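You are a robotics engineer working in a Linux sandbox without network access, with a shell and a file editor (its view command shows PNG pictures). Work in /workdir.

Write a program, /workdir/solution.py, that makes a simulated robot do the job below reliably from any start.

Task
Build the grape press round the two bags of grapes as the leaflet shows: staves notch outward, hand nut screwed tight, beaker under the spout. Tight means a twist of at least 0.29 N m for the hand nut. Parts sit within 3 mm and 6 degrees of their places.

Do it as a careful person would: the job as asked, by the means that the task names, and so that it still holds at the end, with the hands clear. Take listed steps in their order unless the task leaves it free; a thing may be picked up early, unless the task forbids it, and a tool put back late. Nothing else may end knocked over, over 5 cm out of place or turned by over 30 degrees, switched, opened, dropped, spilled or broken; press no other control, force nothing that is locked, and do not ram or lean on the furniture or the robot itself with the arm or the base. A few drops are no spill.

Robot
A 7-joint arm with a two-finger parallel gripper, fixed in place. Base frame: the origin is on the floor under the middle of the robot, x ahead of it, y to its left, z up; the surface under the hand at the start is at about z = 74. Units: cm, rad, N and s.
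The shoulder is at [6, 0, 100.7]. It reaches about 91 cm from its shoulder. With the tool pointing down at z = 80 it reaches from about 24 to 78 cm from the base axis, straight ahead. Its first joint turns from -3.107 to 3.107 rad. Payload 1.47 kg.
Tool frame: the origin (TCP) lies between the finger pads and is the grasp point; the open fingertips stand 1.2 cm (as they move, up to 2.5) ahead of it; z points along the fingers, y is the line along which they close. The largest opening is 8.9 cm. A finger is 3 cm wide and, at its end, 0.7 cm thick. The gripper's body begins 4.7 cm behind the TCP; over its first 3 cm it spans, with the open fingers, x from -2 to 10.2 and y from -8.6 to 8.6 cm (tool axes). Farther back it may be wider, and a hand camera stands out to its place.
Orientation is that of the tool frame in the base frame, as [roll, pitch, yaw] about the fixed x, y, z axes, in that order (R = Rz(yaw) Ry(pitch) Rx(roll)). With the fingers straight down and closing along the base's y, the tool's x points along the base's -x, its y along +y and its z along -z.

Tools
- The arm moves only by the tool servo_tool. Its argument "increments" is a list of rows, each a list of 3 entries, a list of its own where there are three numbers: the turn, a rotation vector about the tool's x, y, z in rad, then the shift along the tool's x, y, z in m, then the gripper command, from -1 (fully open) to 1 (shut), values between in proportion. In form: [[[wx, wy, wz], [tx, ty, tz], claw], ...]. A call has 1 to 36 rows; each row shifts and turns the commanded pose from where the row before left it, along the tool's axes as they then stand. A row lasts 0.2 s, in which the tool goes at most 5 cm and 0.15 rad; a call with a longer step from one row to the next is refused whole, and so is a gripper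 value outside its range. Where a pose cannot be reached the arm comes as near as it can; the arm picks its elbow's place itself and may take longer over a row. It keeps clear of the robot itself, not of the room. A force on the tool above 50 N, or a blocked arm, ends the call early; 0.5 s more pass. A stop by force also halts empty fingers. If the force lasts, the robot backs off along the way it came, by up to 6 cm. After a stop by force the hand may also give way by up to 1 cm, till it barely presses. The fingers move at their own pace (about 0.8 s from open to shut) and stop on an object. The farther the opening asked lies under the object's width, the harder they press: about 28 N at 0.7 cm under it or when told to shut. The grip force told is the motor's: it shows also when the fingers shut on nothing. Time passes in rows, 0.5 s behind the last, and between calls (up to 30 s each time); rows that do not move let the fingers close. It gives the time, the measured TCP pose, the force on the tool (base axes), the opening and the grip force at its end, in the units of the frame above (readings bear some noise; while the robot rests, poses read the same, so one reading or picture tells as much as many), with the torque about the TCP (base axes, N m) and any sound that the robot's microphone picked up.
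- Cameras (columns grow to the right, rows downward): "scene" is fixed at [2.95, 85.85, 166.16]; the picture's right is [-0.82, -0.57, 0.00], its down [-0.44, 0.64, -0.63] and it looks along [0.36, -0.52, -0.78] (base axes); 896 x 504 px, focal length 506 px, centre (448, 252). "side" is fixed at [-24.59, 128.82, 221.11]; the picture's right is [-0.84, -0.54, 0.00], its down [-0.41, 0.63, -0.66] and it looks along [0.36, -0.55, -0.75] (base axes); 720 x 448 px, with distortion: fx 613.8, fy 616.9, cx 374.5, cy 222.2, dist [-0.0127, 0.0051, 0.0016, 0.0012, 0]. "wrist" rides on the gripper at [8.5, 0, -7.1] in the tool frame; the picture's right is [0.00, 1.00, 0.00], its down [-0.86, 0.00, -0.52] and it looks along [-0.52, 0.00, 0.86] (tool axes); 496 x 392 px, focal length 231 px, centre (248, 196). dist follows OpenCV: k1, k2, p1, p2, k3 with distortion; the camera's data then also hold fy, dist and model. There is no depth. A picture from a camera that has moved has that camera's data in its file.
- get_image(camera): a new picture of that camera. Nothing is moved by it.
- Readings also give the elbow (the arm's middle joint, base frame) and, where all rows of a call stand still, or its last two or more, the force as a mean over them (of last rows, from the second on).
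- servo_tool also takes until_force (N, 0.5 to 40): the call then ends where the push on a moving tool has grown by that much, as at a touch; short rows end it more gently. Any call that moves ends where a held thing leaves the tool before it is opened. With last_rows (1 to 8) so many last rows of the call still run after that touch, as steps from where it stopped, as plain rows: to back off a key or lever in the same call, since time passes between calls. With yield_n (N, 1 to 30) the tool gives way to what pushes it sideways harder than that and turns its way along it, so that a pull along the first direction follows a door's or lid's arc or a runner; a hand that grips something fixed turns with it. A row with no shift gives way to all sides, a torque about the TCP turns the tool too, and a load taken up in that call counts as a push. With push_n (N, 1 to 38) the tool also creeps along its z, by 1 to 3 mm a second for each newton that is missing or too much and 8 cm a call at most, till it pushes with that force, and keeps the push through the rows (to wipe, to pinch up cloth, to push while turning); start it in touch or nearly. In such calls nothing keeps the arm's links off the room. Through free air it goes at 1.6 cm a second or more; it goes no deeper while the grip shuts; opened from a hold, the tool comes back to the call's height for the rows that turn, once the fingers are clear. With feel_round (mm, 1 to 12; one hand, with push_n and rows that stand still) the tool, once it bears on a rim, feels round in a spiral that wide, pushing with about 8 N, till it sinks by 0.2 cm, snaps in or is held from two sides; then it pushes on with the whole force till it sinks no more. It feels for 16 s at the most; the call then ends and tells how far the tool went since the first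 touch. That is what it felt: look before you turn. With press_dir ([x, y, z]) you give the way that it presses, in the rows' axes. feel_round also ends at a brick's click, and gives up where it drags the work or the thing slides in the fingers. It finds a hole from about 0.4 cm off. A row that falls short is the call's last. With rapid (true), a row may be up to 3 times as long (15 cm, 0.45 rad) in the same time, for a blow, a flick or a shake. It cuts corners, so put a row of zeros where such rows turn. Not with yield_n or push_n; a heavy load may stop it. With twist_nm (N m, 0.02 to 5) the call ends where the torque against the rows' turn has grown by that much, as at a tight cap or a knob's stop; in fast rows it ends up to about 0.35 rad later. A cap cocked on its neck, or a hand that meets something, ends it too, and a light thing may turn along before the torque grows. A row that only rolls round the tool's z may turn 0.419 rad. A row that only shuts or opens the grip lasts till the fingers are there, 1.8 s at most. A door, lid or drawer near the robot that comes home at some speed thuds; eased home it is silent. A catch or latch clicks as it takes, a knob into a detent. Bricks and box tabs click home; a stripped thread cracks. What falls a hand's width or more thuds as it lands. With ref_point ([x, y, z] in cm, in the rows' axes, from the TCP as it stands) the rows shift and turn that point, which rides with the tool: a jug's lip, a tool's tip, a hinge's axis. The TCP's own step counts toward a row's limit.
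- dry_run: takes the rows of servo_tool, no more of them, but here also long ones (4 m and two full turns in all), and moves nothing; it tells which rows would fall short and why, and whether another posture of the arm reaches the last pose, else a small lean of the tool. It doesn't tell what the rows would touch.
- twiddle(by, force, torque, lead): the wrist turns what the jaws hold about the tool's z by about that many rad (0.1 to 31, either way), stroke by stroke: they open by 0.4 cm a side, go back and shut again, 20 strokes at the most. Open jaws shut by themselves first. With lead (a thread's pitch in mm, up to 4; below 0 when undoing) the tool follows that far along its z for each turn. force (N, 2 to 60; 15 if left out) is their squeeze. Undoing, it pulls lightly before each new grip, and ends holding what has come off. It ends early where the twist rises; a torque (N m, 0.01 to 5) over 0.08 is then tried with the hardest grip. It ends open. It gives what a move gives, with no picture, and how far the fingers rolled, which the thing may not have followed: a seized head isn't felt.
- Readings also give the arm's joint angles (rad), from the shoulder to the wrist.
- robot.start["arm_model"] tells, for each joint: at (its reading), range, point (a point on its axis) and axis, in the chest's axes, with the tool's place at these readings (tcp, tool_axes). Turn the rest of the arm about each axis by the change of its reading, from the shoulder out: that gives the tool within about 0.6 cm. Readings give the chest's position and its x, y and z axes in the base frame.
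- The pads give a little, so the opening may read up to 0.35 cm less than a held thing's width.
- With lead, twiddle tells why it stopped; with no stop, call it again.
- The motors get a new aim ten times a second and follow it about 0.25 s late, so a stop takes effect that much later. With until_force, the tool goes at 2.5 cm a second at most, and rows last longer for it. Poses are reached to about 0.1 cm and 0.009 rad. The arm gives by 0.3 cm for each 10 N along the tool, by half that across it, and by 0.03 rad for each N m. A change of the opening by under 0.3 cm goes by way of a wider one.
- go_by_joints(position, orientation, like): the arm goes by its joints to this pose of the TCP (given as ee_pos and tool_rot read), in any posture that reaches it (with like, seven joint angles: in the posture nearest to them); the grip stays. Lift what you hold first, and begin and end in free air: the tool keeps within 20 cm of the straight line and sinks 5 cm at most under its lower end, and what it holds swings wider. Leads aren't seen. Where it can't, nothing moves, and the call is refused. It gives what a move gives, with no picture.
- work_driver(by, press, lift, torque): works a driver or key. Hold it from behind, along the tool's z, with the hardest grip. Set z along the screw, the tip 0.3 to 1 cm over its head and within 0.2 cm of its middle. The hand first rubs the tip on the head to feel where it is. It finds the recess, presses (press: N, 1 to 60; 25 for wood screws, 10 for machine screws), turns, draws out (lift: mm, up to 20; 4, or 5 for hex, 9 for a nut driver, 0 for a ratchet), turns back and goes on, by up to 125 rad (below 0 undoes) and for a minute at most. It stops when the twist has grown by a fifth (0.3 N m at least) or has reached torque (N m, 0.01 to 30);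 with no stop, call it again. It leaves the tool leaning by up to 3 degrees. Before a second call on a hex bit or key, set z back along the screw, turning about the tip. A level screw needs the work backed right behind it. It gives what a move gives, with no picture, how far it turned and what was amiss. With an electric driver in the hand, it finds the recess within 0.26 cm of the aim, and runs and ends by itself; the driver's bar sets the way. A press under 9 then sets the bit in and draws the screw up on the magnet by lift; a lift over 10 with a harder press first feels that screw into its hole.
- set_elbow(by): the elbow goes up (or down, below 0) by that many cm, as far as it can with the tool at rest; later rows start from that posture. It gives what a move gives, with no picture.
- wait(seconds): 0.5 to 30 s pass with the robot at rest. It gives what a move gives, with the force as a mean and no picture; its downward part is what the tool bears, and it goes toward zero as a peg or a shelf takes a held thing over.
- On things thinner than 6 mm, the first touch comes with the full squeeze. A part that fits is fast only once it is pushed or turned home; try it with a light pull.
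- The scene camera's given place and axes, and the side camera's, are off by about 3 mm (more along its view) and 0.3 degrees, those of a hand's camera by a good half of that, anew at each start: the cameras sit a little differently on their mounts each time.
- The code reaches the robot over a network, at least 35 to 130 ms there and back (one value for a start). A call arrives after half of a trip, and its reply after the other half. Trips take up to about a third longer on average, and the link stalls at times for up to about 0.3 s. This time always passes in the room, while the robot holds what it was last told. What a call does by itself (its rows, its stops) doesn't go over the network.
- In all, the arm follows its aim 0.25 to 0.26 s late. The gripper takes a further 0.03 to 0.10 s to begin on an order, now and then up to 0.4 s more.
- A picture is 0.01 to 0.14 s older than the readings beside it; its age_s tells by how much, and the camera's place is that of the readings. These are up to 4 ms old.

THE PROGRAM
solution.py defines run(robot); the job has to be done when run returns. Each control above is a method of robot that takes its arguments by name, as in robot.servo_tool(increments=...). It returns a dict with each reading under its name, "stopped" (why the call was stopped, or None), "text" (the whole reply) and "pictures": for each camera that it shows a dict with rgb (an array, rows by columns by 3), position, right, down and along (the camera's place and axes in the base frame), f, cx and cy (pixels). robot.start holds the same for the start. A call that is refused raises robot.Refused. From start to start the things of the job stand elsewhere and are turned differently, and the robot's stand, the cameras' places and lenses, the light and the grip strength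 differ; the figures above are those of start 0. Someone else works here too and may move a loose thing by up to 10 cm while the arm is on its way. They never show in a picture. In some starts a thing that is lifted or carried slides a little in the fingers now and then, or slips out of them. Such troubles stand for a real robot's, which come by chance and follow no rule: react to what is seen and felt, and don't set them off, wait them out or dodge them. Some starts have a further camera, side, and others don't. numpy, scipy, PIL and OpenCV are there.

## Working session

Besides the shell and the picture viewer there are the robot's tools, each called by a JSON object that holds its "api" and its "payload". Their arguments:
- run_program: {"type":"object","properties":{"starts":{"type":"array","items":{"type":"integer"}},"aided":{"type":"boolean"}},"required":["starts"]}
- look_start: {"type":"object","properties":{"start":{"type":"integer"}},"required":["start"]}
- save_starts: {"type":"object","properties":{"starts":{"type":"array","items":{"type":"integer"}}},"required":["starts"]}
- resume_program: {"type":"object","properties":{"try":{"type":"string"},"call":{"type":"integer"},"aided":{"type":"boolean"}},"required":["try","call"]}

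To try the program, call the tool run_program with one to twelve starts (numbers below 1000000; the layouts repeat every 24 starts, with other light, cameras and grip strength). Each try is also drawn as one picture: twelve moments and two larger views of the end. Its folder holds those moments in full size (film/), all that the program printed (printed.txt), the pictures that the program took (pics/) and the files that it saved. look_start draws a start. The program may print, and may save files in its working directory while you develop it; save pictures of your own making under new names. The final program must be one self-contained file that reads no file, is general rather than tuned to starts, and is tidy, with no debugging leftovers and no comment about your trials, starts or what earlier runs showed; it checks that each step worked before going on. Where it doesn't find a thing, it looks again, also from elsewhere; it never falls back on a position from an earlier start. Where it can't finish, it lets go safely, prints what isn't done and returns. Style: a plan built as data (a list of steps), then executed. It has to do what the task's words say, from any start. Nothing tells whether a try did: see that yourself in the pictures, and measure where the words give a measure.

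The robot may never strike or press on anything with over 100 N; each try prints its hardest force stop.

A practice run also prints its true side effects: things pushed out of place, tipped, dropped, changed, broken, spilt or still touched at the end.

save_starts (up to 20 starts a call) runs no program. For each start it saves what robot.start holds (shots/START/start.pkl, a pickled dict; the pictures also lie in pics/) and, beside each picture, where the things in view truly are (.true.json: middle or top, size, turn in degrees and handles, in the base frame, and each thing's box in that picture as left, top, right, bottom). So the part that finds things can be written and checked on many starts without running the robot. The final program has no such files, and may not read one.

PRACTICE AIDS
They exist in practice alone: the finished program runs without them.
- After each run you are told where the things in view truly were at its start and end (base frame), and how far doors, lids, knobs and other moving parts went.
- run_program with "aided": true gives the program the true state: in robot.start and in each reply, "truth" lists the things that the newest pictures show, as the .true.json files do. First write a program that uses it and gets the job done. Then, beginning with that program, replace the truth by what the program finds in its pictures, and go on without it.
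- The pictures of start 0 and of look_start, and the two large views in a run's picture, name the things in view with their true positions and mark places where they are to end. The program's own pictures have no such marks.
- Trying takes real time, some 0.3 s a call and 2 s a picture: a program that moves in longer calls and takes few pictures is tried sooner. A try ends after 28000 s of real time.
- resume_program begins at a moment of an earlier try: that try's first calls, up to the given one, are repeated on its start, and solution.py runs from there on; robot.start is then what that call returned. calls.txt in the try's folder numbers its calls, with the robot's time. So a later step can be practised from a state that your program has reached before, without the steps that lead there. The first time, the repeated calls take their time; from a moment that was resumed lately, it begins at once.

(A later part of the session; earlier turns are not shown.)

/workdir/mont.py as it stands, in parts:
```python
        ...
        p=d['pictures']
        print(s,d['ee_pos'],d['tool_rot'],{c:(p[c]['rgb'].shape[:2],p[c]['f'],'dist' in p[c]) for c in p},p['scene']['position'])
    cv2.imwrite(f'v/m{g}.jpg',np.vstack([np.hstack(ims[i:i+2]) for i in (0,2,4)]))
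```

View /workdir/v/m0.jpg

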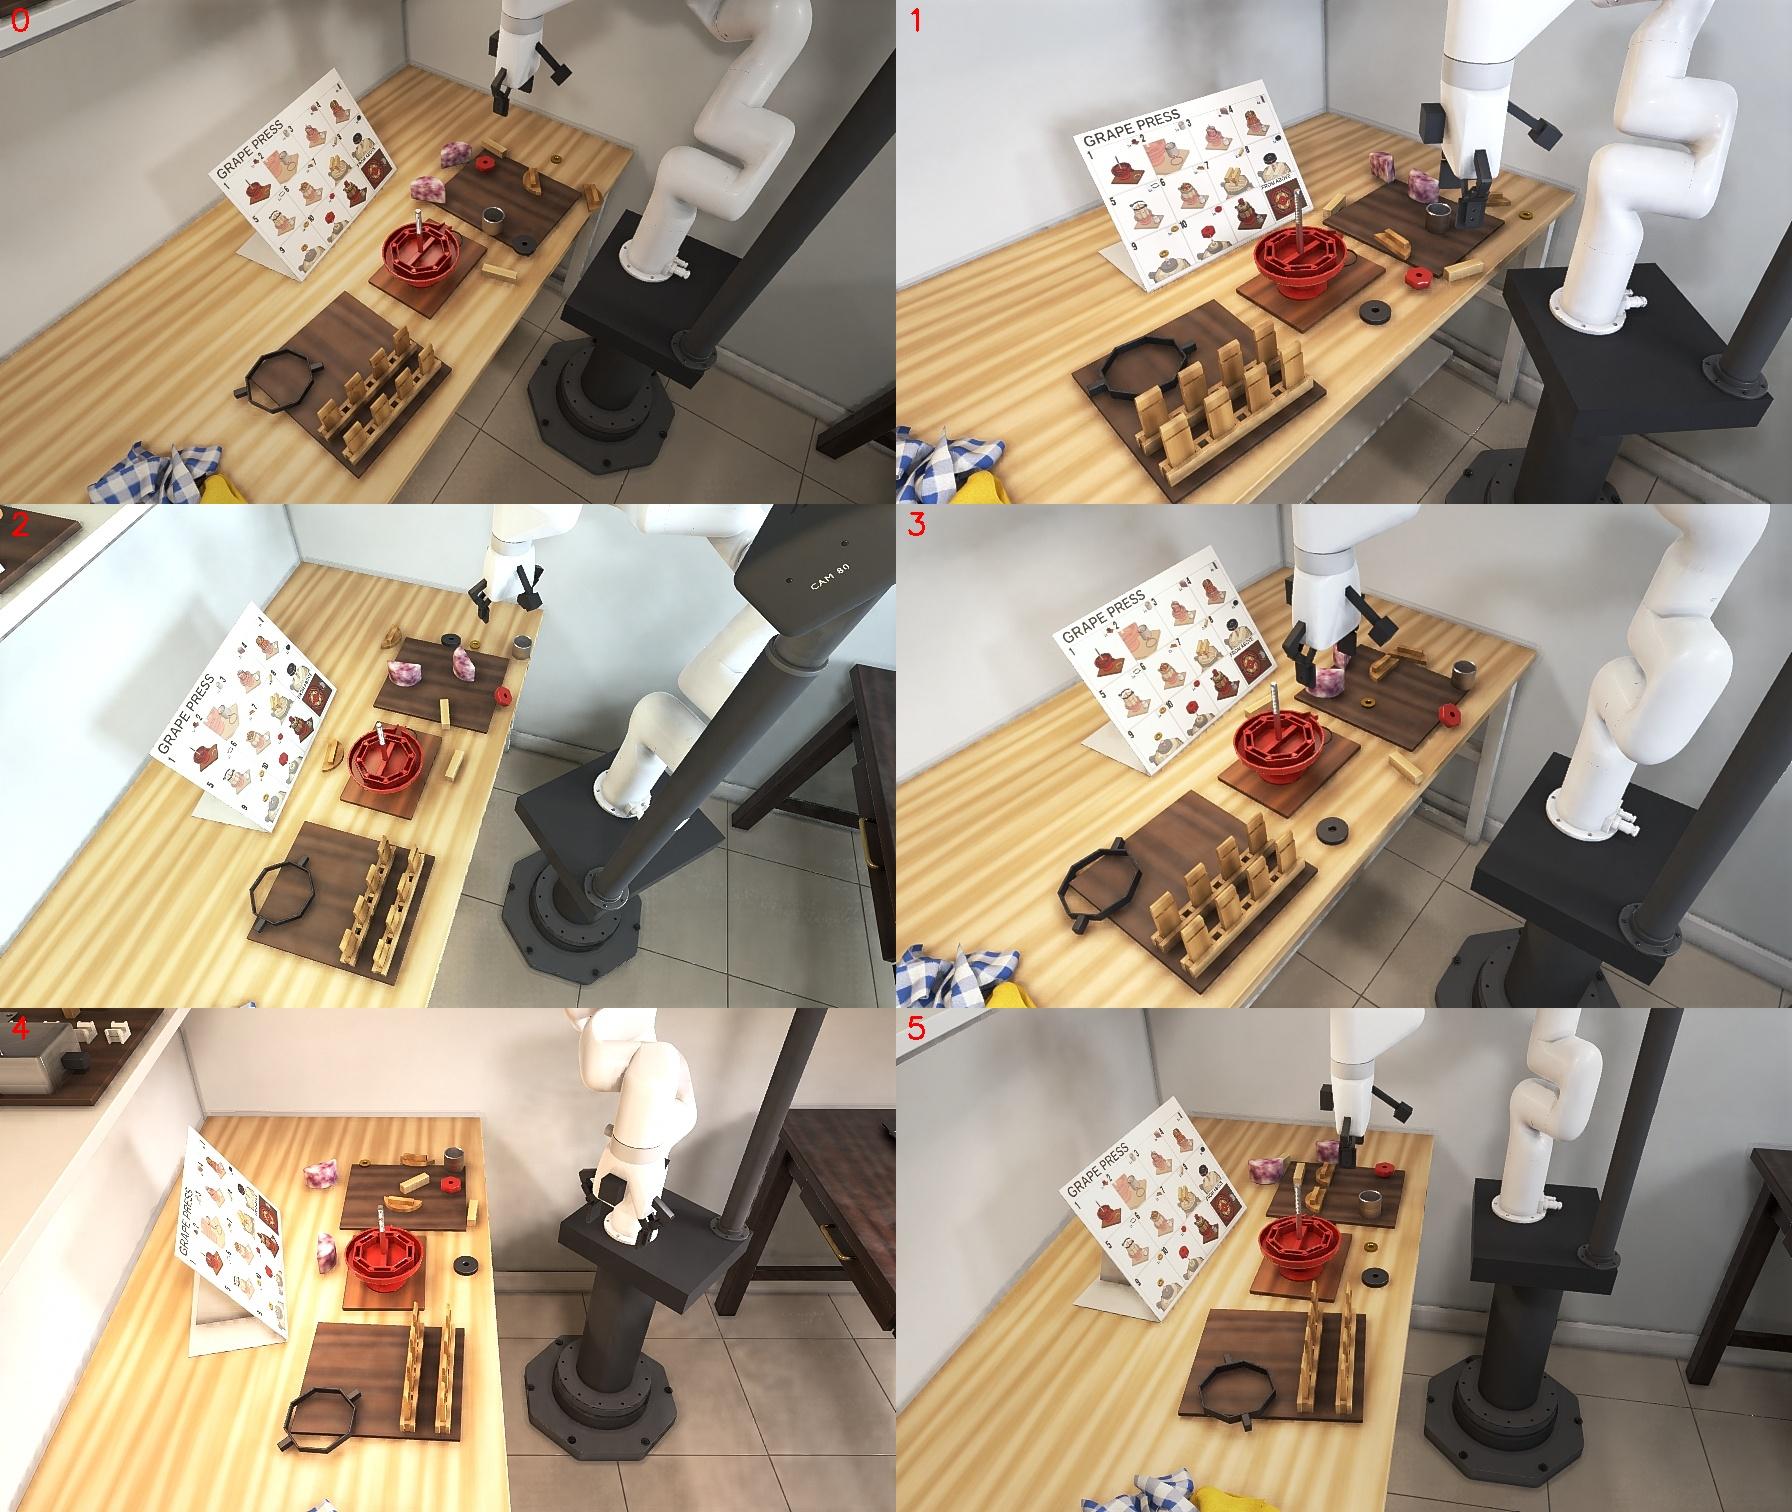

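View /workdir/v/m1.jpg

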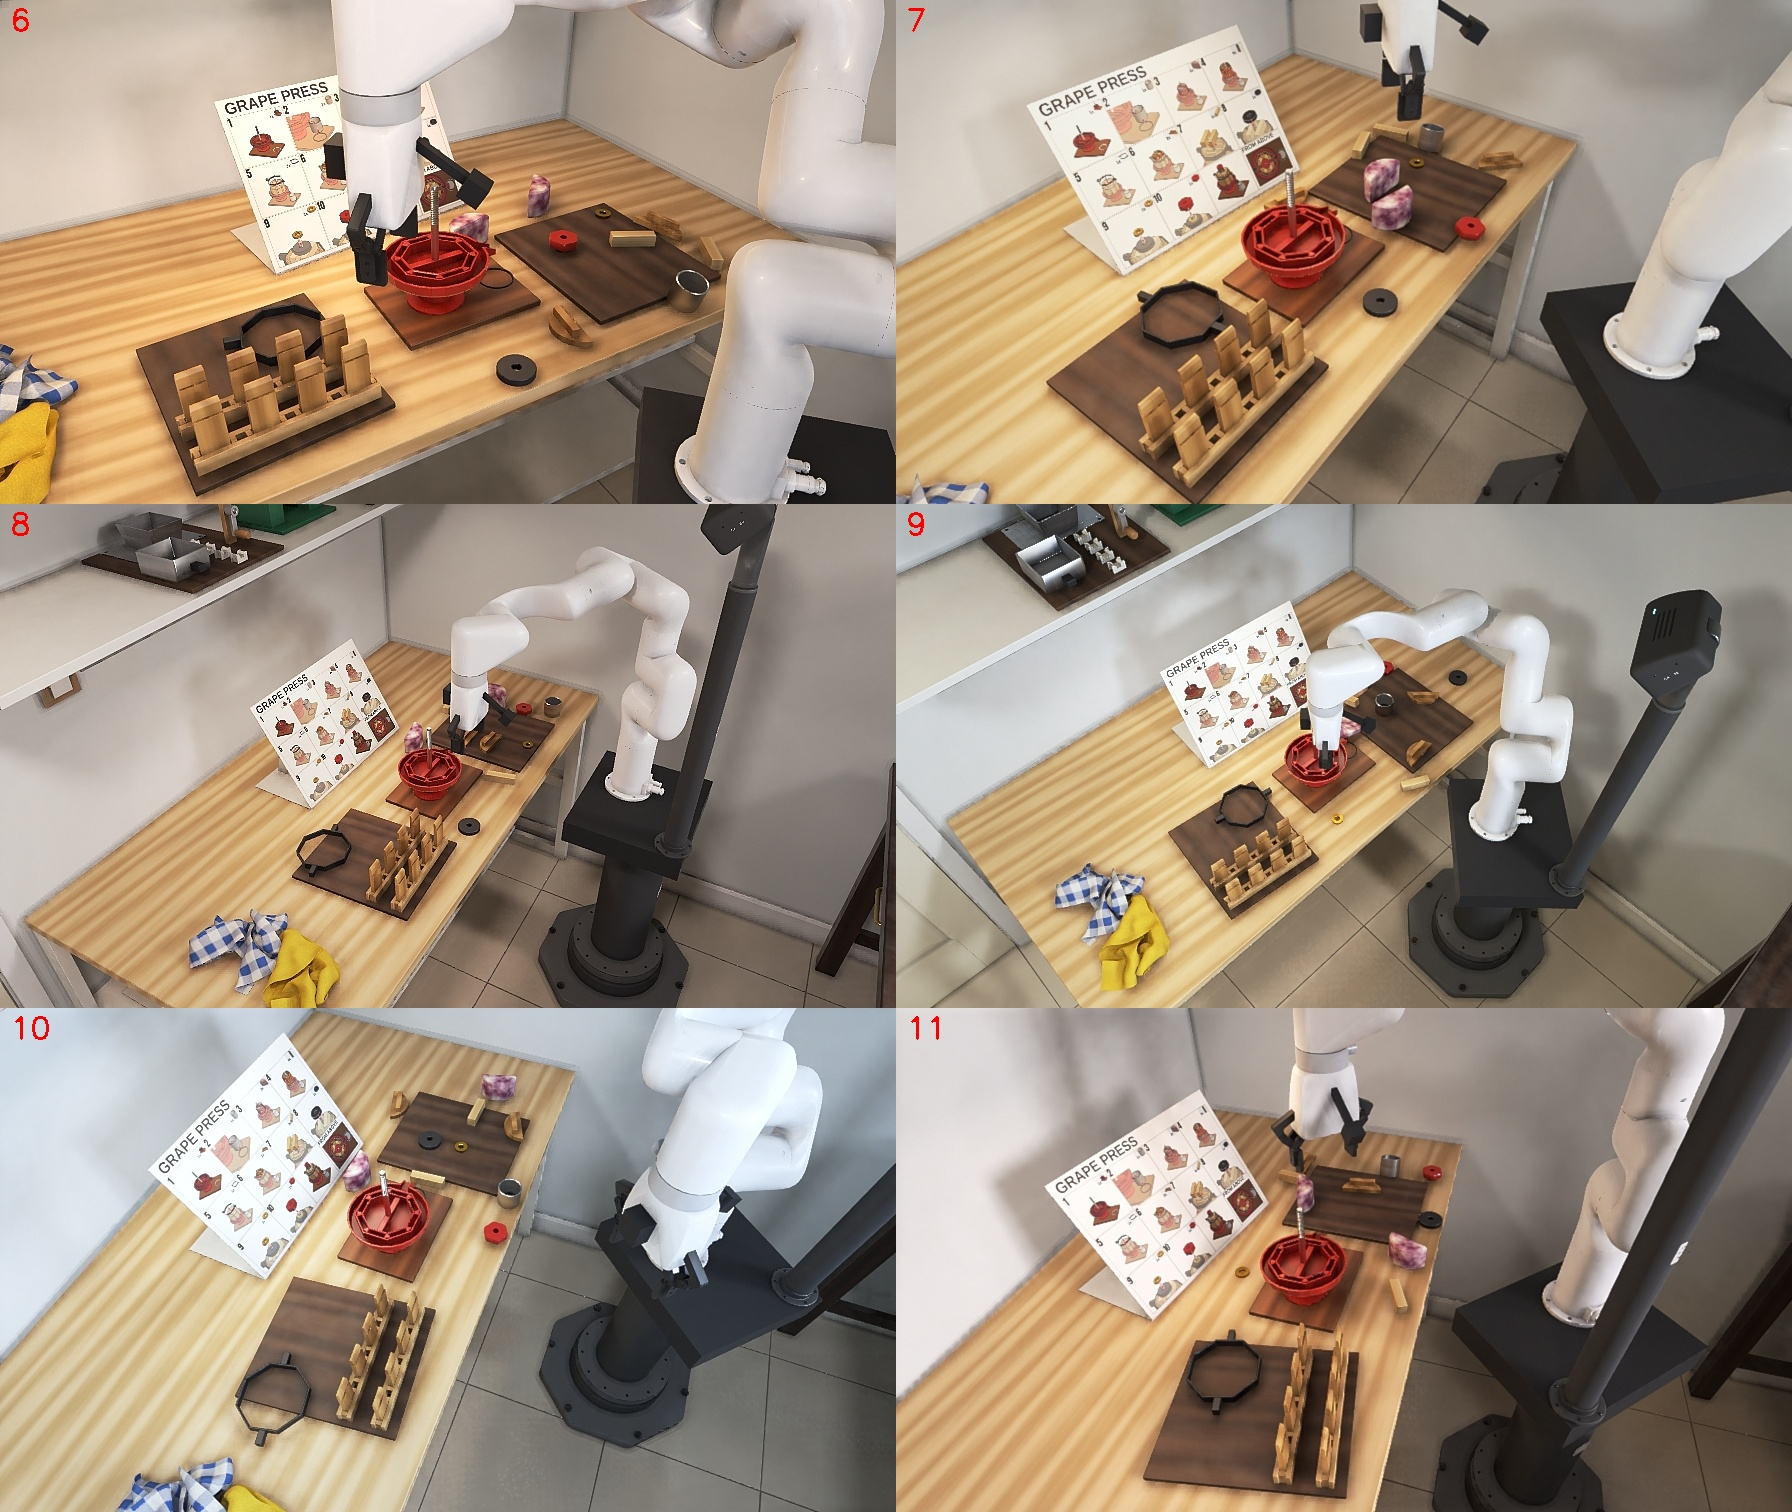

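View /workdir/v/m2.jpg

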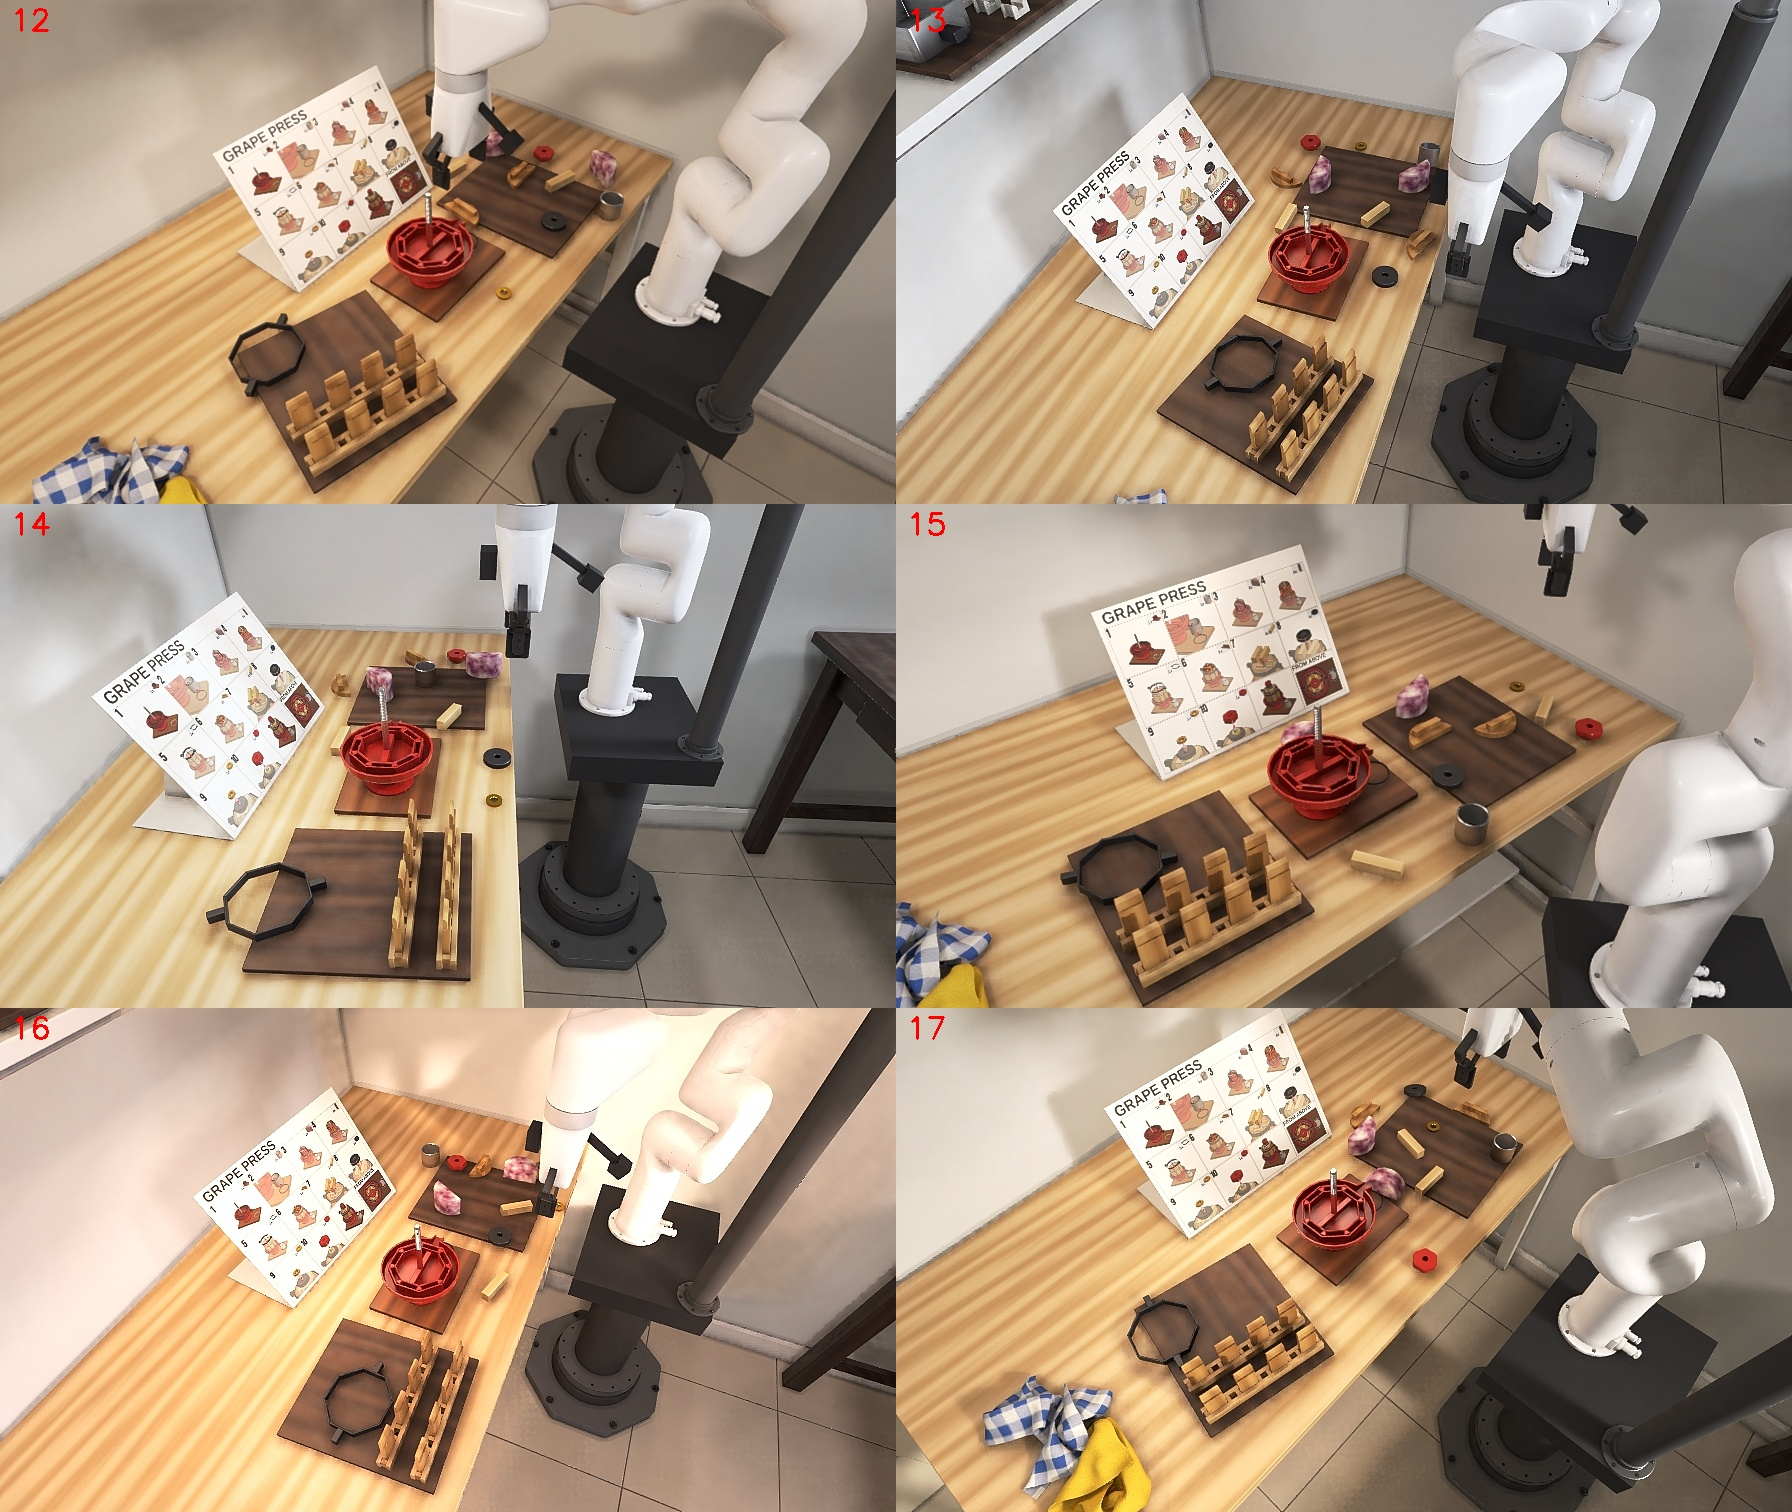

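View /workdir/v/m3.jpg

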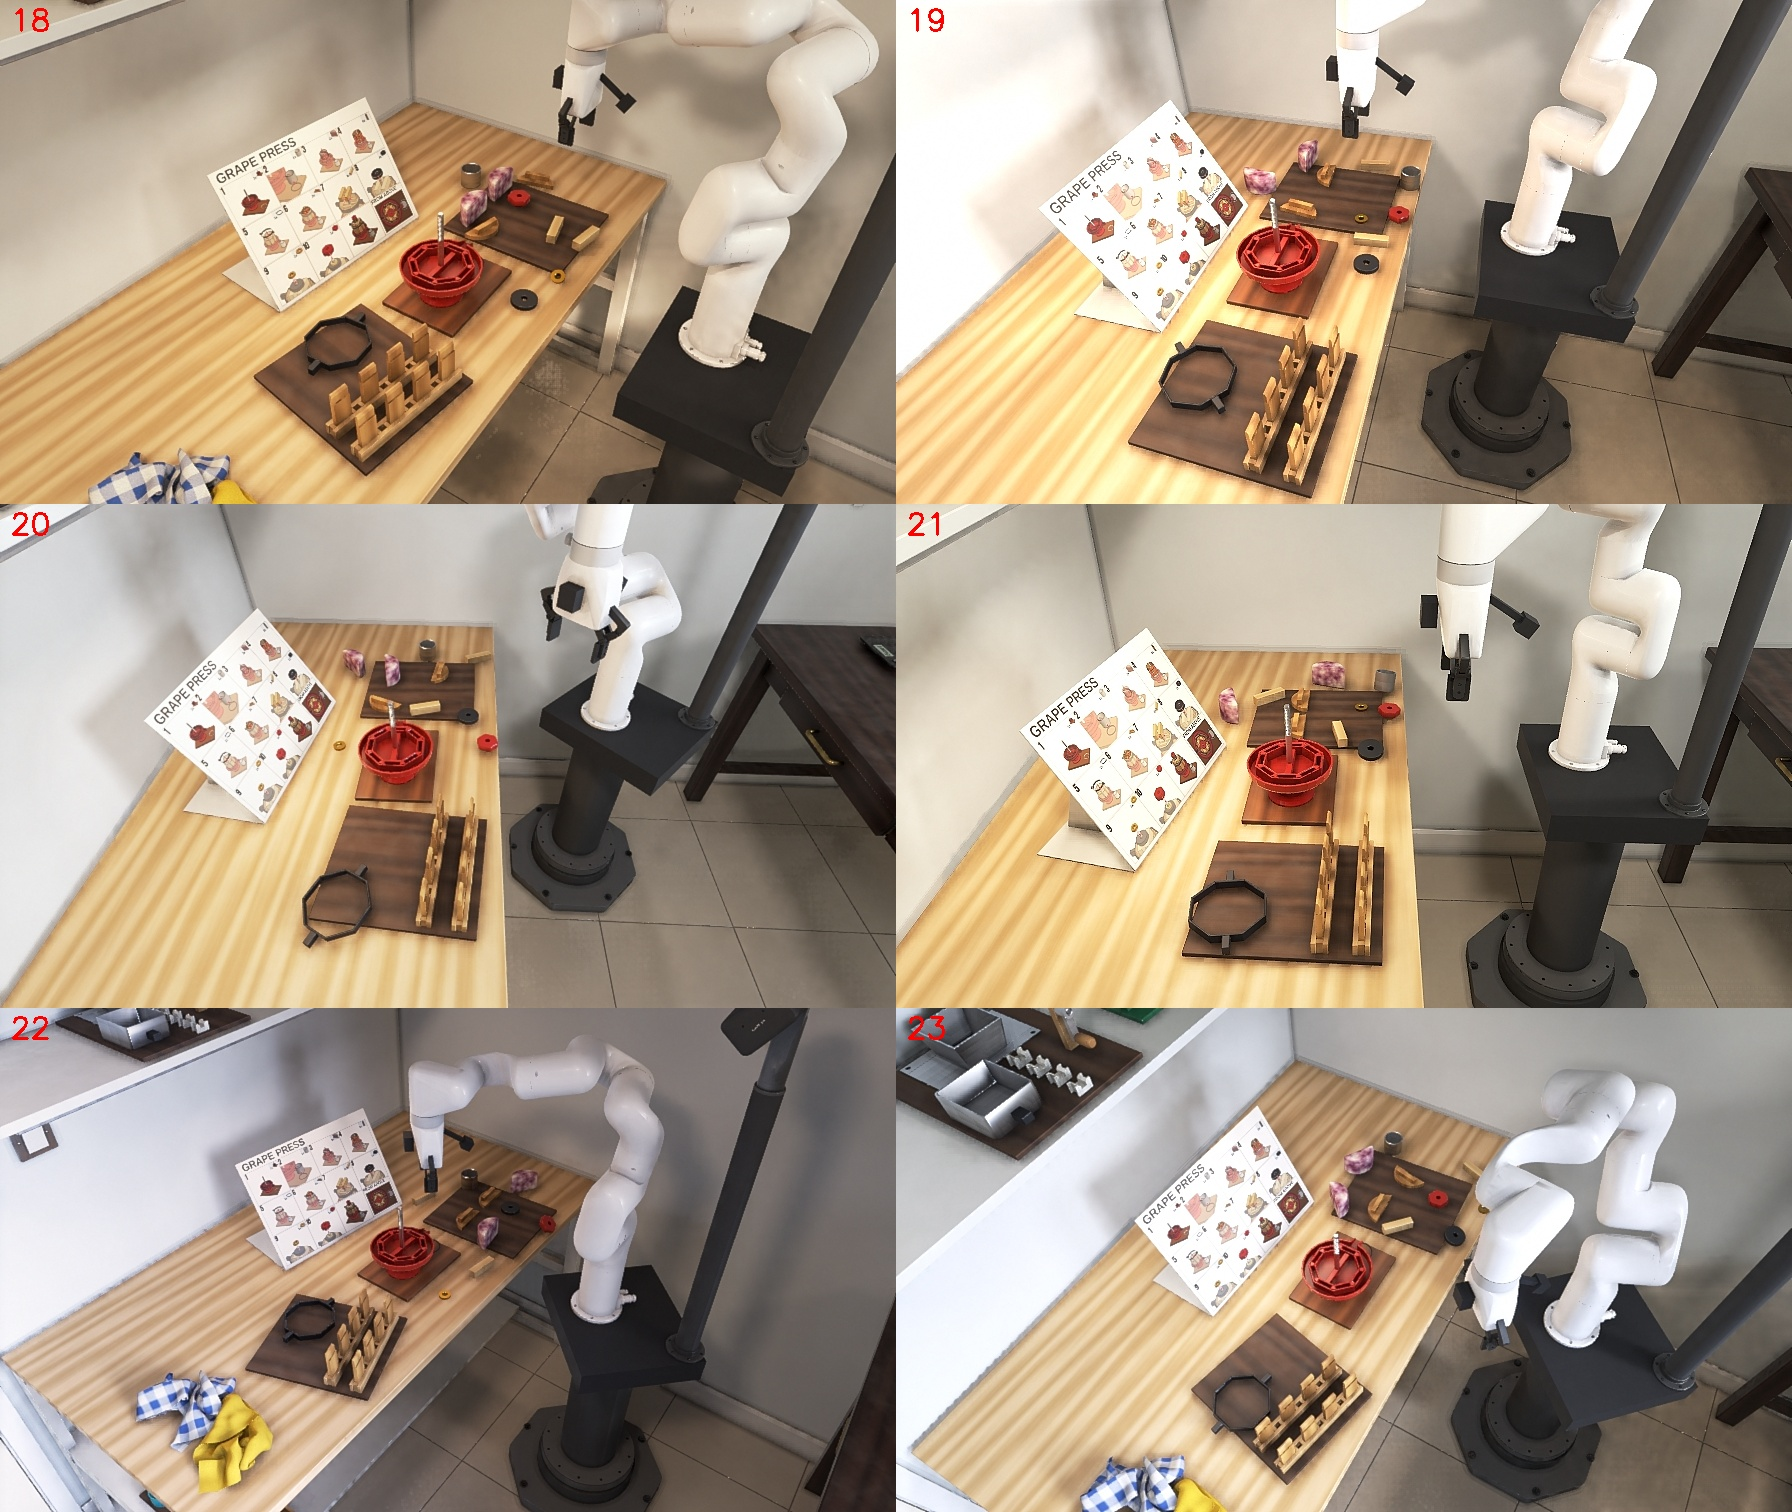

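```bash
cd /workdir; mkdir -p dev; cat > dev/u.py <<'E'
import pickle,cv2,numpy as np,json,glob,os
from scipy.spatial.transform import Rotation as Rot
np.set_printoptions(precision=3,suppress=True,linewidth=160)
def start(s): return pickle.load(open(f'/workdir/shots/{s}/start.pkl','rb'))
def truth(s):
    T={}
    for f in glob.glob(f'/workdir/shots/{s}/pics/*.true.json'):
        for t in json.load(open(f))['things']: T[(t['name'],tuple(t['centre']))]=t
    return list(T.values())
def ray(c,u,v):
    d=np.array(c['along'])+np.array(c['right'])*(u-c['cx'])/c['f']+np.array(c['down'])*(v-c['cy'])/c.get('fy',c['f'])
    return np.array(c['position'],float),d/np.linalg.norm(d)
def onz(c,u,v,z):
    o,d=ray(c,u,v); return o+d*(z-o[2])/d[2]
def tri(obs):
    A=np.zeros((3,3));b=np.zeros(3)
    for c,u,v in obs:
        o,d=ray(c,u,v);M=np.eye(3)-np.outer(d,d);A+=M;b+=M@o
    return np.linalg.solve(A,b)
def proj(c,P):
    q=(np.array(P,float)-c['position'])@np.array([c['right'],c['down'],c['along']]).T
    return np.stack([c['cx']+c['f']*q[...,0]/q[...,2],c['cy']+c.get('fy',c['f'])*q[...,1]/q[...,2]],-1)
def load(f):
    c=json.load(open(f.replace('.png','.json')));c={k:(np.array(v) if isinstance(v,list) else v) for k,v in c.items()};c['rgb']=cv2.imread(f)[:,:,::-1].copy();return c
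def grid(ims,n):
    h=max(i.shape[0] for i in ims);w=max(i.shape[1] for i in ims)
    ims=[cv2.copyMakeBorder(i,0,h-i.shape[0],0,w-i.shape[1],0) for i in ims]
    while len(ims)%n: ims.append(ims[0]*0)
    return np.vstack([np.hstack(ims[i:i+n]) for i in range(0,len(ims),n)])
E
cd dev; python3 - <<'E'
from u import *
p=start(6)['pictures'];c=p['scene']
print('leaf6',onz(c,277,274,74), 'press',onz(c,437,262,83))
p=start(0)['pictures'];c=p['scene'];s=p['side'];w=p['wrist']
print(onz(c,302,280,74),onz(c,397,170,74),onz(w,261,252,74),onz(w,478,232,74))
print(tri([(c,209,175),(s,215,168)]),tri([(c,334,68),(s,283,93)]))
print('spindle foot',tri([(c,421,251),(w,437,157)]))
print('nut',tri([(c,485,161),(w,193,185)]),'washer',tri([(c,556,158),(w,90,97)]),'disc',tri([(c,524,243),(w,308,32)]))
print('mark',onz(w,342,144,75.1))
E
```

```text
leaf6 [ 76.938 -24.082  74.   ] press [ 47.973 -21.465  83.   ]
[67.526 49.587 74.   ] [72.527  8.788 74.   ] [73.655  8.549 74.   ] [67.494 56.933 74.   ]
[ 73.32   54.912 108.499] [87.962  9.963 99.647]
spindle foot [46.36  32.927 82.227]
nut [53.377 -4.427 77.398] washer [ 39.571 -20.081  73.784] disc [31.169 13.475 75.931]
mark [46.902 21.692 75.1  ]
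```

```bash
cd /workdir; cat > dev/ex_base.py <<'E'
import numpy as np, os, sys, time, pickle
from scipy.spatial.transform import Rotation as Rot
np.set_printoptions(precision=3,suppress=True,linewidth=160)
CAM=np.array([8.5,0,-7.1]); LOOK=np.array([-0.52,0,0.854])
def ori(az,tilt=0):
    """az: heading the camera looks along; tilt: fingers lean forward."""
    return (Rot.from_euler('z',az)*Rot.from_euler('y',-tilt)).as_matrix()@np.diag([-1.,1,-1])
class A:
    def __init__(s,robot):
        s.r=robot; s.g=-1; s.upd(robot.start); s.sync()
    def upd(s,r):
        s.last=r; s.p=np.array(r['ee_pos'],float); s.R=Rot.from_euler('xyz',r['tool_rot']).as_matrix(); return r
    def sync(s): s.cp=s.p.copy(); s.cR=s.R.copy()
    def go(s,p=None,R=None,g=None,step=4,hold=0,v=False,**k):
        if g is not None: s.g=g
        s.sync()
        p=s.cp if p is None else np.array(p,float); R=s.cR if R is None else R
        w=Rot.from_matrix(s.cR.T@R).as_rotvec(); n=int(max(1,np.ceil(np.linalg.norm(p-s.cp)/step),np.ceil(np.linalg.norm(w)/.14)))
        rows=[];Rc=s.cR.copy();d=(p-s.cp)/n
        for i in range(n):
            rows.append([(w/n).tolist(),(Rc.T@d/100).tolist(),s.g]); Rc=Rc@Rot.from_rotvec(w/n).as_matrix()
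        rows+=[[[0,0,0],[0,0,0],s.g]]*hold
        for i in range(0,len(rows),36):
            r=s.upd(s.r.servo_tool(increments=rows[i:i+36],**k))
            if r['stopped']: print('STOP',r['stopped']); break
        print('go',p,'err',s.p-p,Rot.from_matrix(R.T@s.R).as_rotvec(),'F',r['ft_force'],r['wrist_torque'],'op',r['opening'],r['finger_force'],'t',r['time_s'],list(r['pictures']))
        if v: print(r['text'])
        return r
    def look(s,t,az,tilt,dist,up=0.0):
        R=ori(az,tilt); d=R@(LOOK+up*np.array([0.854,0,0.52])); d/=np.linalg.norm(d)
        p=np.array(t)-d*dist-R@CAM
        s.go(p,R); return s.r.get_image(camera='wrist')
E
cat dev/ex_base.py > solution.py; cat >> solution.py <<'E'
def run(robot):
    print(os.getcwd(),os.cpu_count(),sys.version)
    t=time.process_time(); x=np.random.rand(1000,1000).astype('f'); x@x; print('mm',time.process_time()-t)
    a=A(robot)
    a.go([42,10,112],v=True)
    r=a.look([78,30,88],0,0.3,32,0.1); print(r['text'],r.keys())
    a.look([78,18,88],0,0.45,25,0.1)
    a.look([78,42,88],0,0.45,25,0.1)
    a.go([50,33,112],ori(0))
    for az in (0,-0.8,-1.57,0.8,1.57):
        a.look([46.4,33,84],az,0,30,0.2)
    a.look([46.4,33,84],0.6,-0.3,28,0.2)
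    a.go([40,55,105],ori(0.6))
    a.look([34.8,61,82],0,0,22,0.1)
    a.look([34.8,61,82],0.8,0,22,0.1)
    a.look([34.8,61,82],1.57,0,22,0.1)
    a.look([53.2,69.5,76],0.95,0.3,24,0.1)
    a.go([40,55,110],ori(0.6))
    a.go([42,5,110],ori(0))
    for t in ([40.4,12.5,77.4],[31.2,13.5,76],[40.4,-6.7,76.4],[39.6,-20,74],[53.4,-4.4,77],[59,12.5,78]):
        a.look(t,0,0,18,0.0)
    a.go([42,5,100],ori(0))
    print(robot.dry_run(increments=[[[0,0,0],[-0.5,0,0],-1]]))
E
```

```text
(no output)
```

{"api": "run_program", "payload": {"starts": [0], "aided": true}}

```text
start 0: the program ran to its end; ended at 41 s after 45 calls; force stops 0; side effects: none; picture: runs/004_start0/film.png
truly, at the start (base frame, cm): juice beaker middle [40.4, 12.5, 77.4], turned -86.0 degrees; bag of grapes middle [59.0, 12.5, 78.0], turned -157.0 degrees; half round plate middle [24.6, -11.5, 75.3], turned 124.0 degrees; press block middle [55.1, -12.4, 76.2], turned -10.0 degrees; bag of grapes middle [62.3, -3.2, 76.9], turned -124.0 degrees; half round plate middle [40.4, -6.7, 76.4], turned -56.0 degrees; press block middle [31.9, 23.4, 75.1], turned -165.0 degrees; basket stave middle [32.3, 70.5, 79.7], turned -94.0 degrees; basket stave middle [31.9, 64.3, 79.7], turned -94.0 degrees; basket stave middle [31.5, 58.1, 79.7], turned -94.0 degrees; basket stave middle [31.0, 51.9, 79.7], turned -94.0 degrees; basket stave middle [38.5, 70.1, 79.7], turned -94.0 degrees; basket stave middle [38.1, 63.9, 79.7], turned -94.0 degrees; basket stave middle [37.6, 57.7, 79.7], turned -94.0 degrees; basket stave middle [37.2, 51.5, 79.7], turned -94.0 degrees; basket hoop middle [53.2, 69.5, 75.9], turned 56.0 degrees
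truly, at the end (base frame, cm): juice beaker middle [40.4, 12.5, 77.4], turned -86.0 degrees; bag of grapes middle [59.0, 12.5, 78.0], turned -157.0 degrees; half round plate middle [24.6, -11.5, 75.3], turned 124.0 degrees; press block middle [55.1, -12.4, 76.2], turned -10.0 degrees; bag of grapes middle [62.3, -3.2, 76.9], turned -124.0 degrees; half round plate middle [40.4, -6.7, 76.4], turned -56.0 degrees; press block middle [31.9, 23.4, 75.1], turned -165.0 degrees; basket stave middle [32.3, 70.5, 79.7], turned -94.0 degrees; basket stave middle [31.9, 64.3, 79.7], turned -94.0 degrees; basket stave middle [31.5, 58.1, 79.7], turned -94.0 degrees; basket stave middle [31.0, 51.9, 79.7], turned -94.0 degrees; basket stave middle [38.5, 70.1, 79.7], turned -94.0 degrees; basket stave middle [38.1, 63.9, 79.7], turned -94.0 degrees; basket stave middle [37.6, 57.7, 79.7], turned -94.0 degrees; basket stave middle [37.2, 51.5, 79.7], turned -94.0 degrees; basket hoop middle [53.2, 69.5, 75.9], turned 56.0 degrees
ould fall short: row 1 (row 1: joint 1 at its end (1 is at the shoulder); short by 18.5 cm and 0.0 rad; no clear posture reaches the last pose from here)', 'would fall short': 'row 1 (row 1: joint 1 at its end (1 is at the shoulder); short by 18.5 cm and 0.0 rad; no clear posture reaches the last pose from here)', 'truth': [{'name': 'juice beaker', 'centre': [40.4, 12.5, 77.4], 'size': [5.2, 5.1, 4.6], 'yaw': -86.0, 'tilt': 0, 'foot_top_z': [75.1, 79.7]}, {'name': 'bag of grapes', 'centre': [59.0, 12.5, 78.0], 'size': [9.0, 3.8, 5.8], 'yaw': -157.0, 'tilt': 0, 'foot_top_z': [75.1, 80.9]}, {'name': 'half round plate', 'centre': [24.6, -11.5, 75.3], 'size': [9.6, 4.2, 2.6], 'yaw': 124.0, 'tilt': 0, 'foot_top_z': [74.0, 76.6]}, {'name': 'press block', 'centre':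 [55.1, -12.4, 76.2], 'size': [7.8, 2.0, 2.2], 'yaw': -10.0, 'tilt': 0, 'foot_top_z': [75.1, 77.3]}, {'name': 'bag of grapes', 'centre': [62.3, -3.2, 76.9], 'size': [9.0, 3.8, 5.8], 'yaw': -124.0, 'tilt': 0, 'foot_top_z': [74.0, 79.8]}, {'name': 'half round plate', 'centre': [40.4, -6.7, 76.4], 'size': [9.6, 4.2, 2.6], 'yaw': -56.0, 'tilt': 0, 'foot_top_z': [75.1, 77.7]}, {'name': 'press block', 'centre': [31.9, 23.4, 75.1], 'size': [7.8, 2.0, 2.2], 'yaw': -165.0, 'tilt': 0, 'foot_top_z': [74.0, 76.2]}, {'name': 'basket stave', 'centre': [32.3, 70.5, 79.7], 'size': [3.4, 0.9, 9.2], 'yaw': -94.0, 'tilt': 0, 'foot_top_z': [75.1, 84.3]}, {'name': 'basket stave', 'centre': [31.9, 64.3, 79.7], 'size': [3.4, 0.9, 9.2], 'yaw': -94.0, 'tilt': 0, 'foot_top_z': [75.1, 84.3]}, {'name': 'basket stave', 'centre': [31.5, 58.1, 79.7], 'size': [3.4, 0.9, 9.2], 'yaw': -94.0, 'tilt': 0, 'foot_top_z': [75.1, 84.3]}, {'name': 'basket stave', 'centre': [31.0, 51.9, 79.7], 'size': [3.4, 0.9, 9.2], 'yaw': -94.0, 'tilt': 0, 'foot_top_z': [75.1, 84.3]}, {'name': 'basket stave', 'centre': [38.5, 70.1, 79.7], 'size': [3.4, 0.9, 9.2], 'yaw': -94.0, 'tilt': 0, 'foot_top_z': [75.1, 84.3]}, {'name': 'basket stave', 'centre': [38.1, 63.9, 79.7], 'size': [3.4, 0.9, 9.2], 'yaw': -94.0, 'tilt': 0, 'foot_top_z': [75.1, 84.3]}, {'name': 'basket stave', 'centre': [37.6, 57.7, 79.7], 'size': [3.4, 0.9, 9.2], 'yaw': -94.0, 'tilt': 0, 'foot_top_z': [75.1, 84.3]}, {'name': 'basket stave', 'centre': [37.2, 51.5, 79.7], 'size': [3.4, 0.9, 9.2], 'yaw': -94.0, 'tilt': 0, 'foot_top_z': [75.1, 84.3]}, {'name': 'basket hoop', 'centre': [53.2, 69.5, 75.9], 'size': [16.8, 12.0, 1.6], 'yaw': 56.0, 'tilt': 0, 'foot_top_z': [75.1, 76.7]}], 'pictures': {}}
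```

```bash
cd /workdir; ls runs/004_start0 runs/004_start0/pics | head -80; cut -c1-330 runs/004_start0/printed.txt | head -70; head -8 runs/004_start0/calls.txt | cut -c1-200
```

```text
runs/004_start0:
calls.txt
film
film.png
pics
printed.txt
solution.py

runs/004_start0/pics:
000_scene.json
000_scene.png
000_side.json
000_side.png
000_wrist.json
000_wrist.png
003_wrist.json
003_wrist.png
006_wrist.json
006_wrist.png
008_wrist.json
008_wrist.png
012_wrist.json
012_wrist.png
014_wrist.json
014_wrist.png
016_wrist.json
016_wrist.png
019_wrist.json
019_wrist.png
021_wrist.json
021_wrist.png
023_wrist.json
023_wrist.png
027_wrist.json
027_wrist.png
029_wrist.json
029_wrist.png
031_wrist.json
031_wrist.png
033_wrist.json
033_wrist.png
038_wrist.json
038_wrist.png
040_wrist.json
040_wrist.png
043_wrist.json
043_wrist.png
045_wrist.json
045_wrist.png
047_wrist.json
047_wrist.png
049_wrist.json
049_wrist.png
/workdir/runs/004_start0 2 3.13.15 (main, Aug  5 2026, 12:25:43) [GCC 15.3.0]
mm 0.025384760000000006
go [ 42.  10. 112.] err [-0.13 -0.01  0.  ] [ 0.    -0.002  0.   ] F [0.5, -0.1, 0.1] [0.01, 0.01, 0.03] op 8.92 0.1 t 1.0 []
time_s: 1.0
ee_pos: [41.87, 9.99, 112.0]
tool_rot: [3.142, 0.002, -3.142]
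ft_force: [0.5, -0.1, 0.1]
wrist_torque: [0.01, 0.01, 0.03]
opening: 8.92
finger_force: 0.1
joint angles: [1.517, -0.641, -0.841, 1.918, -0.466, 1.672, -2.405]
elbow: [9.41, -14.9, 126.22]
joints allow a turn about the tool's z of: [5.934, -1.396]
chest position: [0.01, -0.01, 100.69]
chest axes: [[1.0, 0.0, 0.0], [0.0, 1.0, 0.0], [0.0, 0.0, 1.0]]
go [ 66.47   30.    107.203] err [ 0.15  -0.06  -0.043] [-0.003  0.002  0.002] F [0.5, 0.0, 0.0] [0.03, 0.02, 0.01] op 8.92 0.0 t 3.6 []
taken dict_keys(['stopped', 'text', 'taken', 'truth', 'pictures'])
go [ 69.201  18.    100.898] err [-0.111  0.     0.152] [-0.001  0.002 -0.   ] F [0.5, 0.3, 0.1] [-0.02, -0.02, 0.0] op 8.92 0.1 t 5.4 []
go [ 69.201  42.    100.898] err [ 0.019 -6.41  -0.248] [0.001 0.    0.001] F [0.4, -0.9, -0.1] [-0.02, -0.05, -0.02] op 8.92 0.0 t 7.3 []
go [ 50.  33. 112.] err [ 0.21 -0.08  0.06] [-0.002 -0.009  0.002] F [-0.8, -0.5, 0.3] [0.03, 0.05, 0.03] op 8.92 0.0 t 9.2 []
go [ 44.626  33.    105.086] err [-0.196 -0.03   0.104] [ 0.006  0.002 -0.   ] F [0.5, 0.2, -0.2] [0.01, -0.02, -0.01] op 8.92 0.3 t 10.6 []
go [ 45.164  34.273 105.086] err [-0.004  0.037  0.034] [ 0.004  0.003 -0.002] F [0.1, -1.1, 0.4] [-0.02, -0.02, 0.04] op 8.92 0.0 t 12.6 []
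go [ 46.399  34.774 105.086] err [ 0.001 -0.084 -0.046] [-0.    -0.     0.001] F [0.2, -1.1, 0.1] [0.06, -0.03, -0.03] op 8.92 0.0 t 14.4 []
go [ 45.164  31.727 105.086] err [-0.024  0.123 -0.096] [-0.002 -0.005 -0.005] F [0.4, -0.3, -0.3] [0.02, -0.02, 0.01] op 8.92 0.0 t 18.7 []
go [ 46.399  31.226 105.086] err [-0.489  0.104 -0.046] [0.    0.    0.165] F [-0.5, -0.6, -0.2] [0.01, 0.03, 0.02] op 8.92 0.1 t 20.6 []
go [ 50.226  35.617 102.671] err [-1.366 -1.637  0.909] [ 0.045 -0.1   -0.277] F [0.0, -0.6, 1.0] [0.01, 0.0, 0.02] op 8.92 0.0 t 22.3 []
go [ 40.  55. 105.] err [  8.69 -20.79  -1.43] [-0.006  0.193 -0.274] F [-0.1, 0.0, -0.6] [0.0, 0.01, 0.02] op 8.92 0.1 t 23.1 []
go [33.785 61.    94.736] err [ 14.735 -26.36    8.694] [ 0.049  0.185 -0.855] F [-0.4, -0.3, 0.9] [-0.01, -0.01, -0.01] op 8.92 0.0 t 23.9 []
go [34.093 60.272 94.736] err [ 14.257 -25.212   8.554] [-0.025  0.174 -0.049] F [-0.6, -0.3, 0.3] [-0.03, 0.03, -0.02] op 8.92 0.0 t 24.8 []
go [34.799 59.985 94.736] err [ 13.381 -24.685   8.444] [-0.09   0.157  0.71 ] F [-0.9, 0.2, -0.7] [-0.02, 0.0, 0.0] op 8.92 0.0 t 25.6 []
go [49.656 64.544 89.334] err [ -1.556 -28.254  13.296] [-0.02   0.446  0.091] F [-0.9, -0.5, 0.1] [-0.03, 0.0, -0.03] op 8.92 0.0 t 26.5 []
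go [ 40.  55. 110.] err [  8.06 -18.63  -7.37] [-0.008  0.148 -0.263] F [0.5, 1.2, -0.6] [0.0, 0.01, 0.02] op 8.92 0.1 t 27.5 []
go [ 42.   5. 110.] err [-0.13 -0.04 -0.08] [-0.007 -0.002  0.004] F [-0.1, 0.6, -0.1] [-0.02, -0.02, 0.02] op 8.92 0.1 t 29.9 []
go [39.539 12.5   85.674] err [-0.119 -0.01   0.016] [0.004 0.01  0.001] F [0.1, 0.0, 0.5] [0.0, 0.0, 0.05] op 8.92 0.0 t 32.1 []
go [30.339 13.5   84.274] err [ 0.031 -0.09  -0.044] [-0.002 -0.002 -0.002] F [0.2, 0.6, 0.7] [-0.01, -0.02, 0.02] op 8.92 0.1 t 33.6 []
go [39.539 -6.7   84.674] err [0.101 0.01  0.076] [-0.004  0.    -0.002] F [-1.0, -0.3, -0.1] [0.0, -0.02, -0.05] op 8.92 0.0 t 35.5 []
STOP stopped in row 4: the arm was blocked (forearm on something outside); the commanded pose is now the measured one
go [ 38.739 -20.     82.274] err [0.061 1.93  0.486] [-0.002  0.    -0.018] F [-0.4, 0.6, -0.3] [-0.01, 0.02, -0.03] op 8.92 0.0 t 37.1 []
STOP stopped in row 2: the arm was blocked (forearm on something outside); the commanded pose is now the measured one
go [52.539 -4.4   85.274] err [-13.419 -13.15   -2.574] [-0.002  0.    -0.023] F [-0.9, 0.2, -0.6] [-0.03, 0.02, 0.0] op 8.92 0.1 t 38.1 []
STOP stopped in row 2: the arm was blocked; the commanded pose is now the measured one
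go [58.139 12.5   86.274] err [-18.839 -29.85   -3.624] [-0.002  0.002 -0.011] F [0.6, -0.4, -0.4] [-0.02, 0.0, 0.02] op 8.92 0.0 t 39.1 []
go [ 42.   5. 100.] err [ 0.07 -0.16  0.06] [-0.001  0.    -0.002] F [-0.9, 0.0, 0.3] [-0.02, -0.05, 0.0] op 8.92 0.0 t 41.4 []
{'stopped': None, 'text': 'would fall short: row 1 (row 1: joint 1 at its end (1 is at the shoulder); short by 18.5 cm and 0.0 rad; no clear posture reaches the last pose from here)', 'would fall short': 'row 1 (row 1: joint 1 at its end (1 is at the shoulder); short by 18.5 cm and 0.0 rad; no clear posture reaches the last pose
1 1.0 s servo_tool
2 3.6 s servo_tool
3 3.7 s get_image
4 5.4 s servo_tool
5 5.5 s get_image
6 7.3 s servo_tool
7 7.4 s get_image
8 9.2 s servo_tool
```

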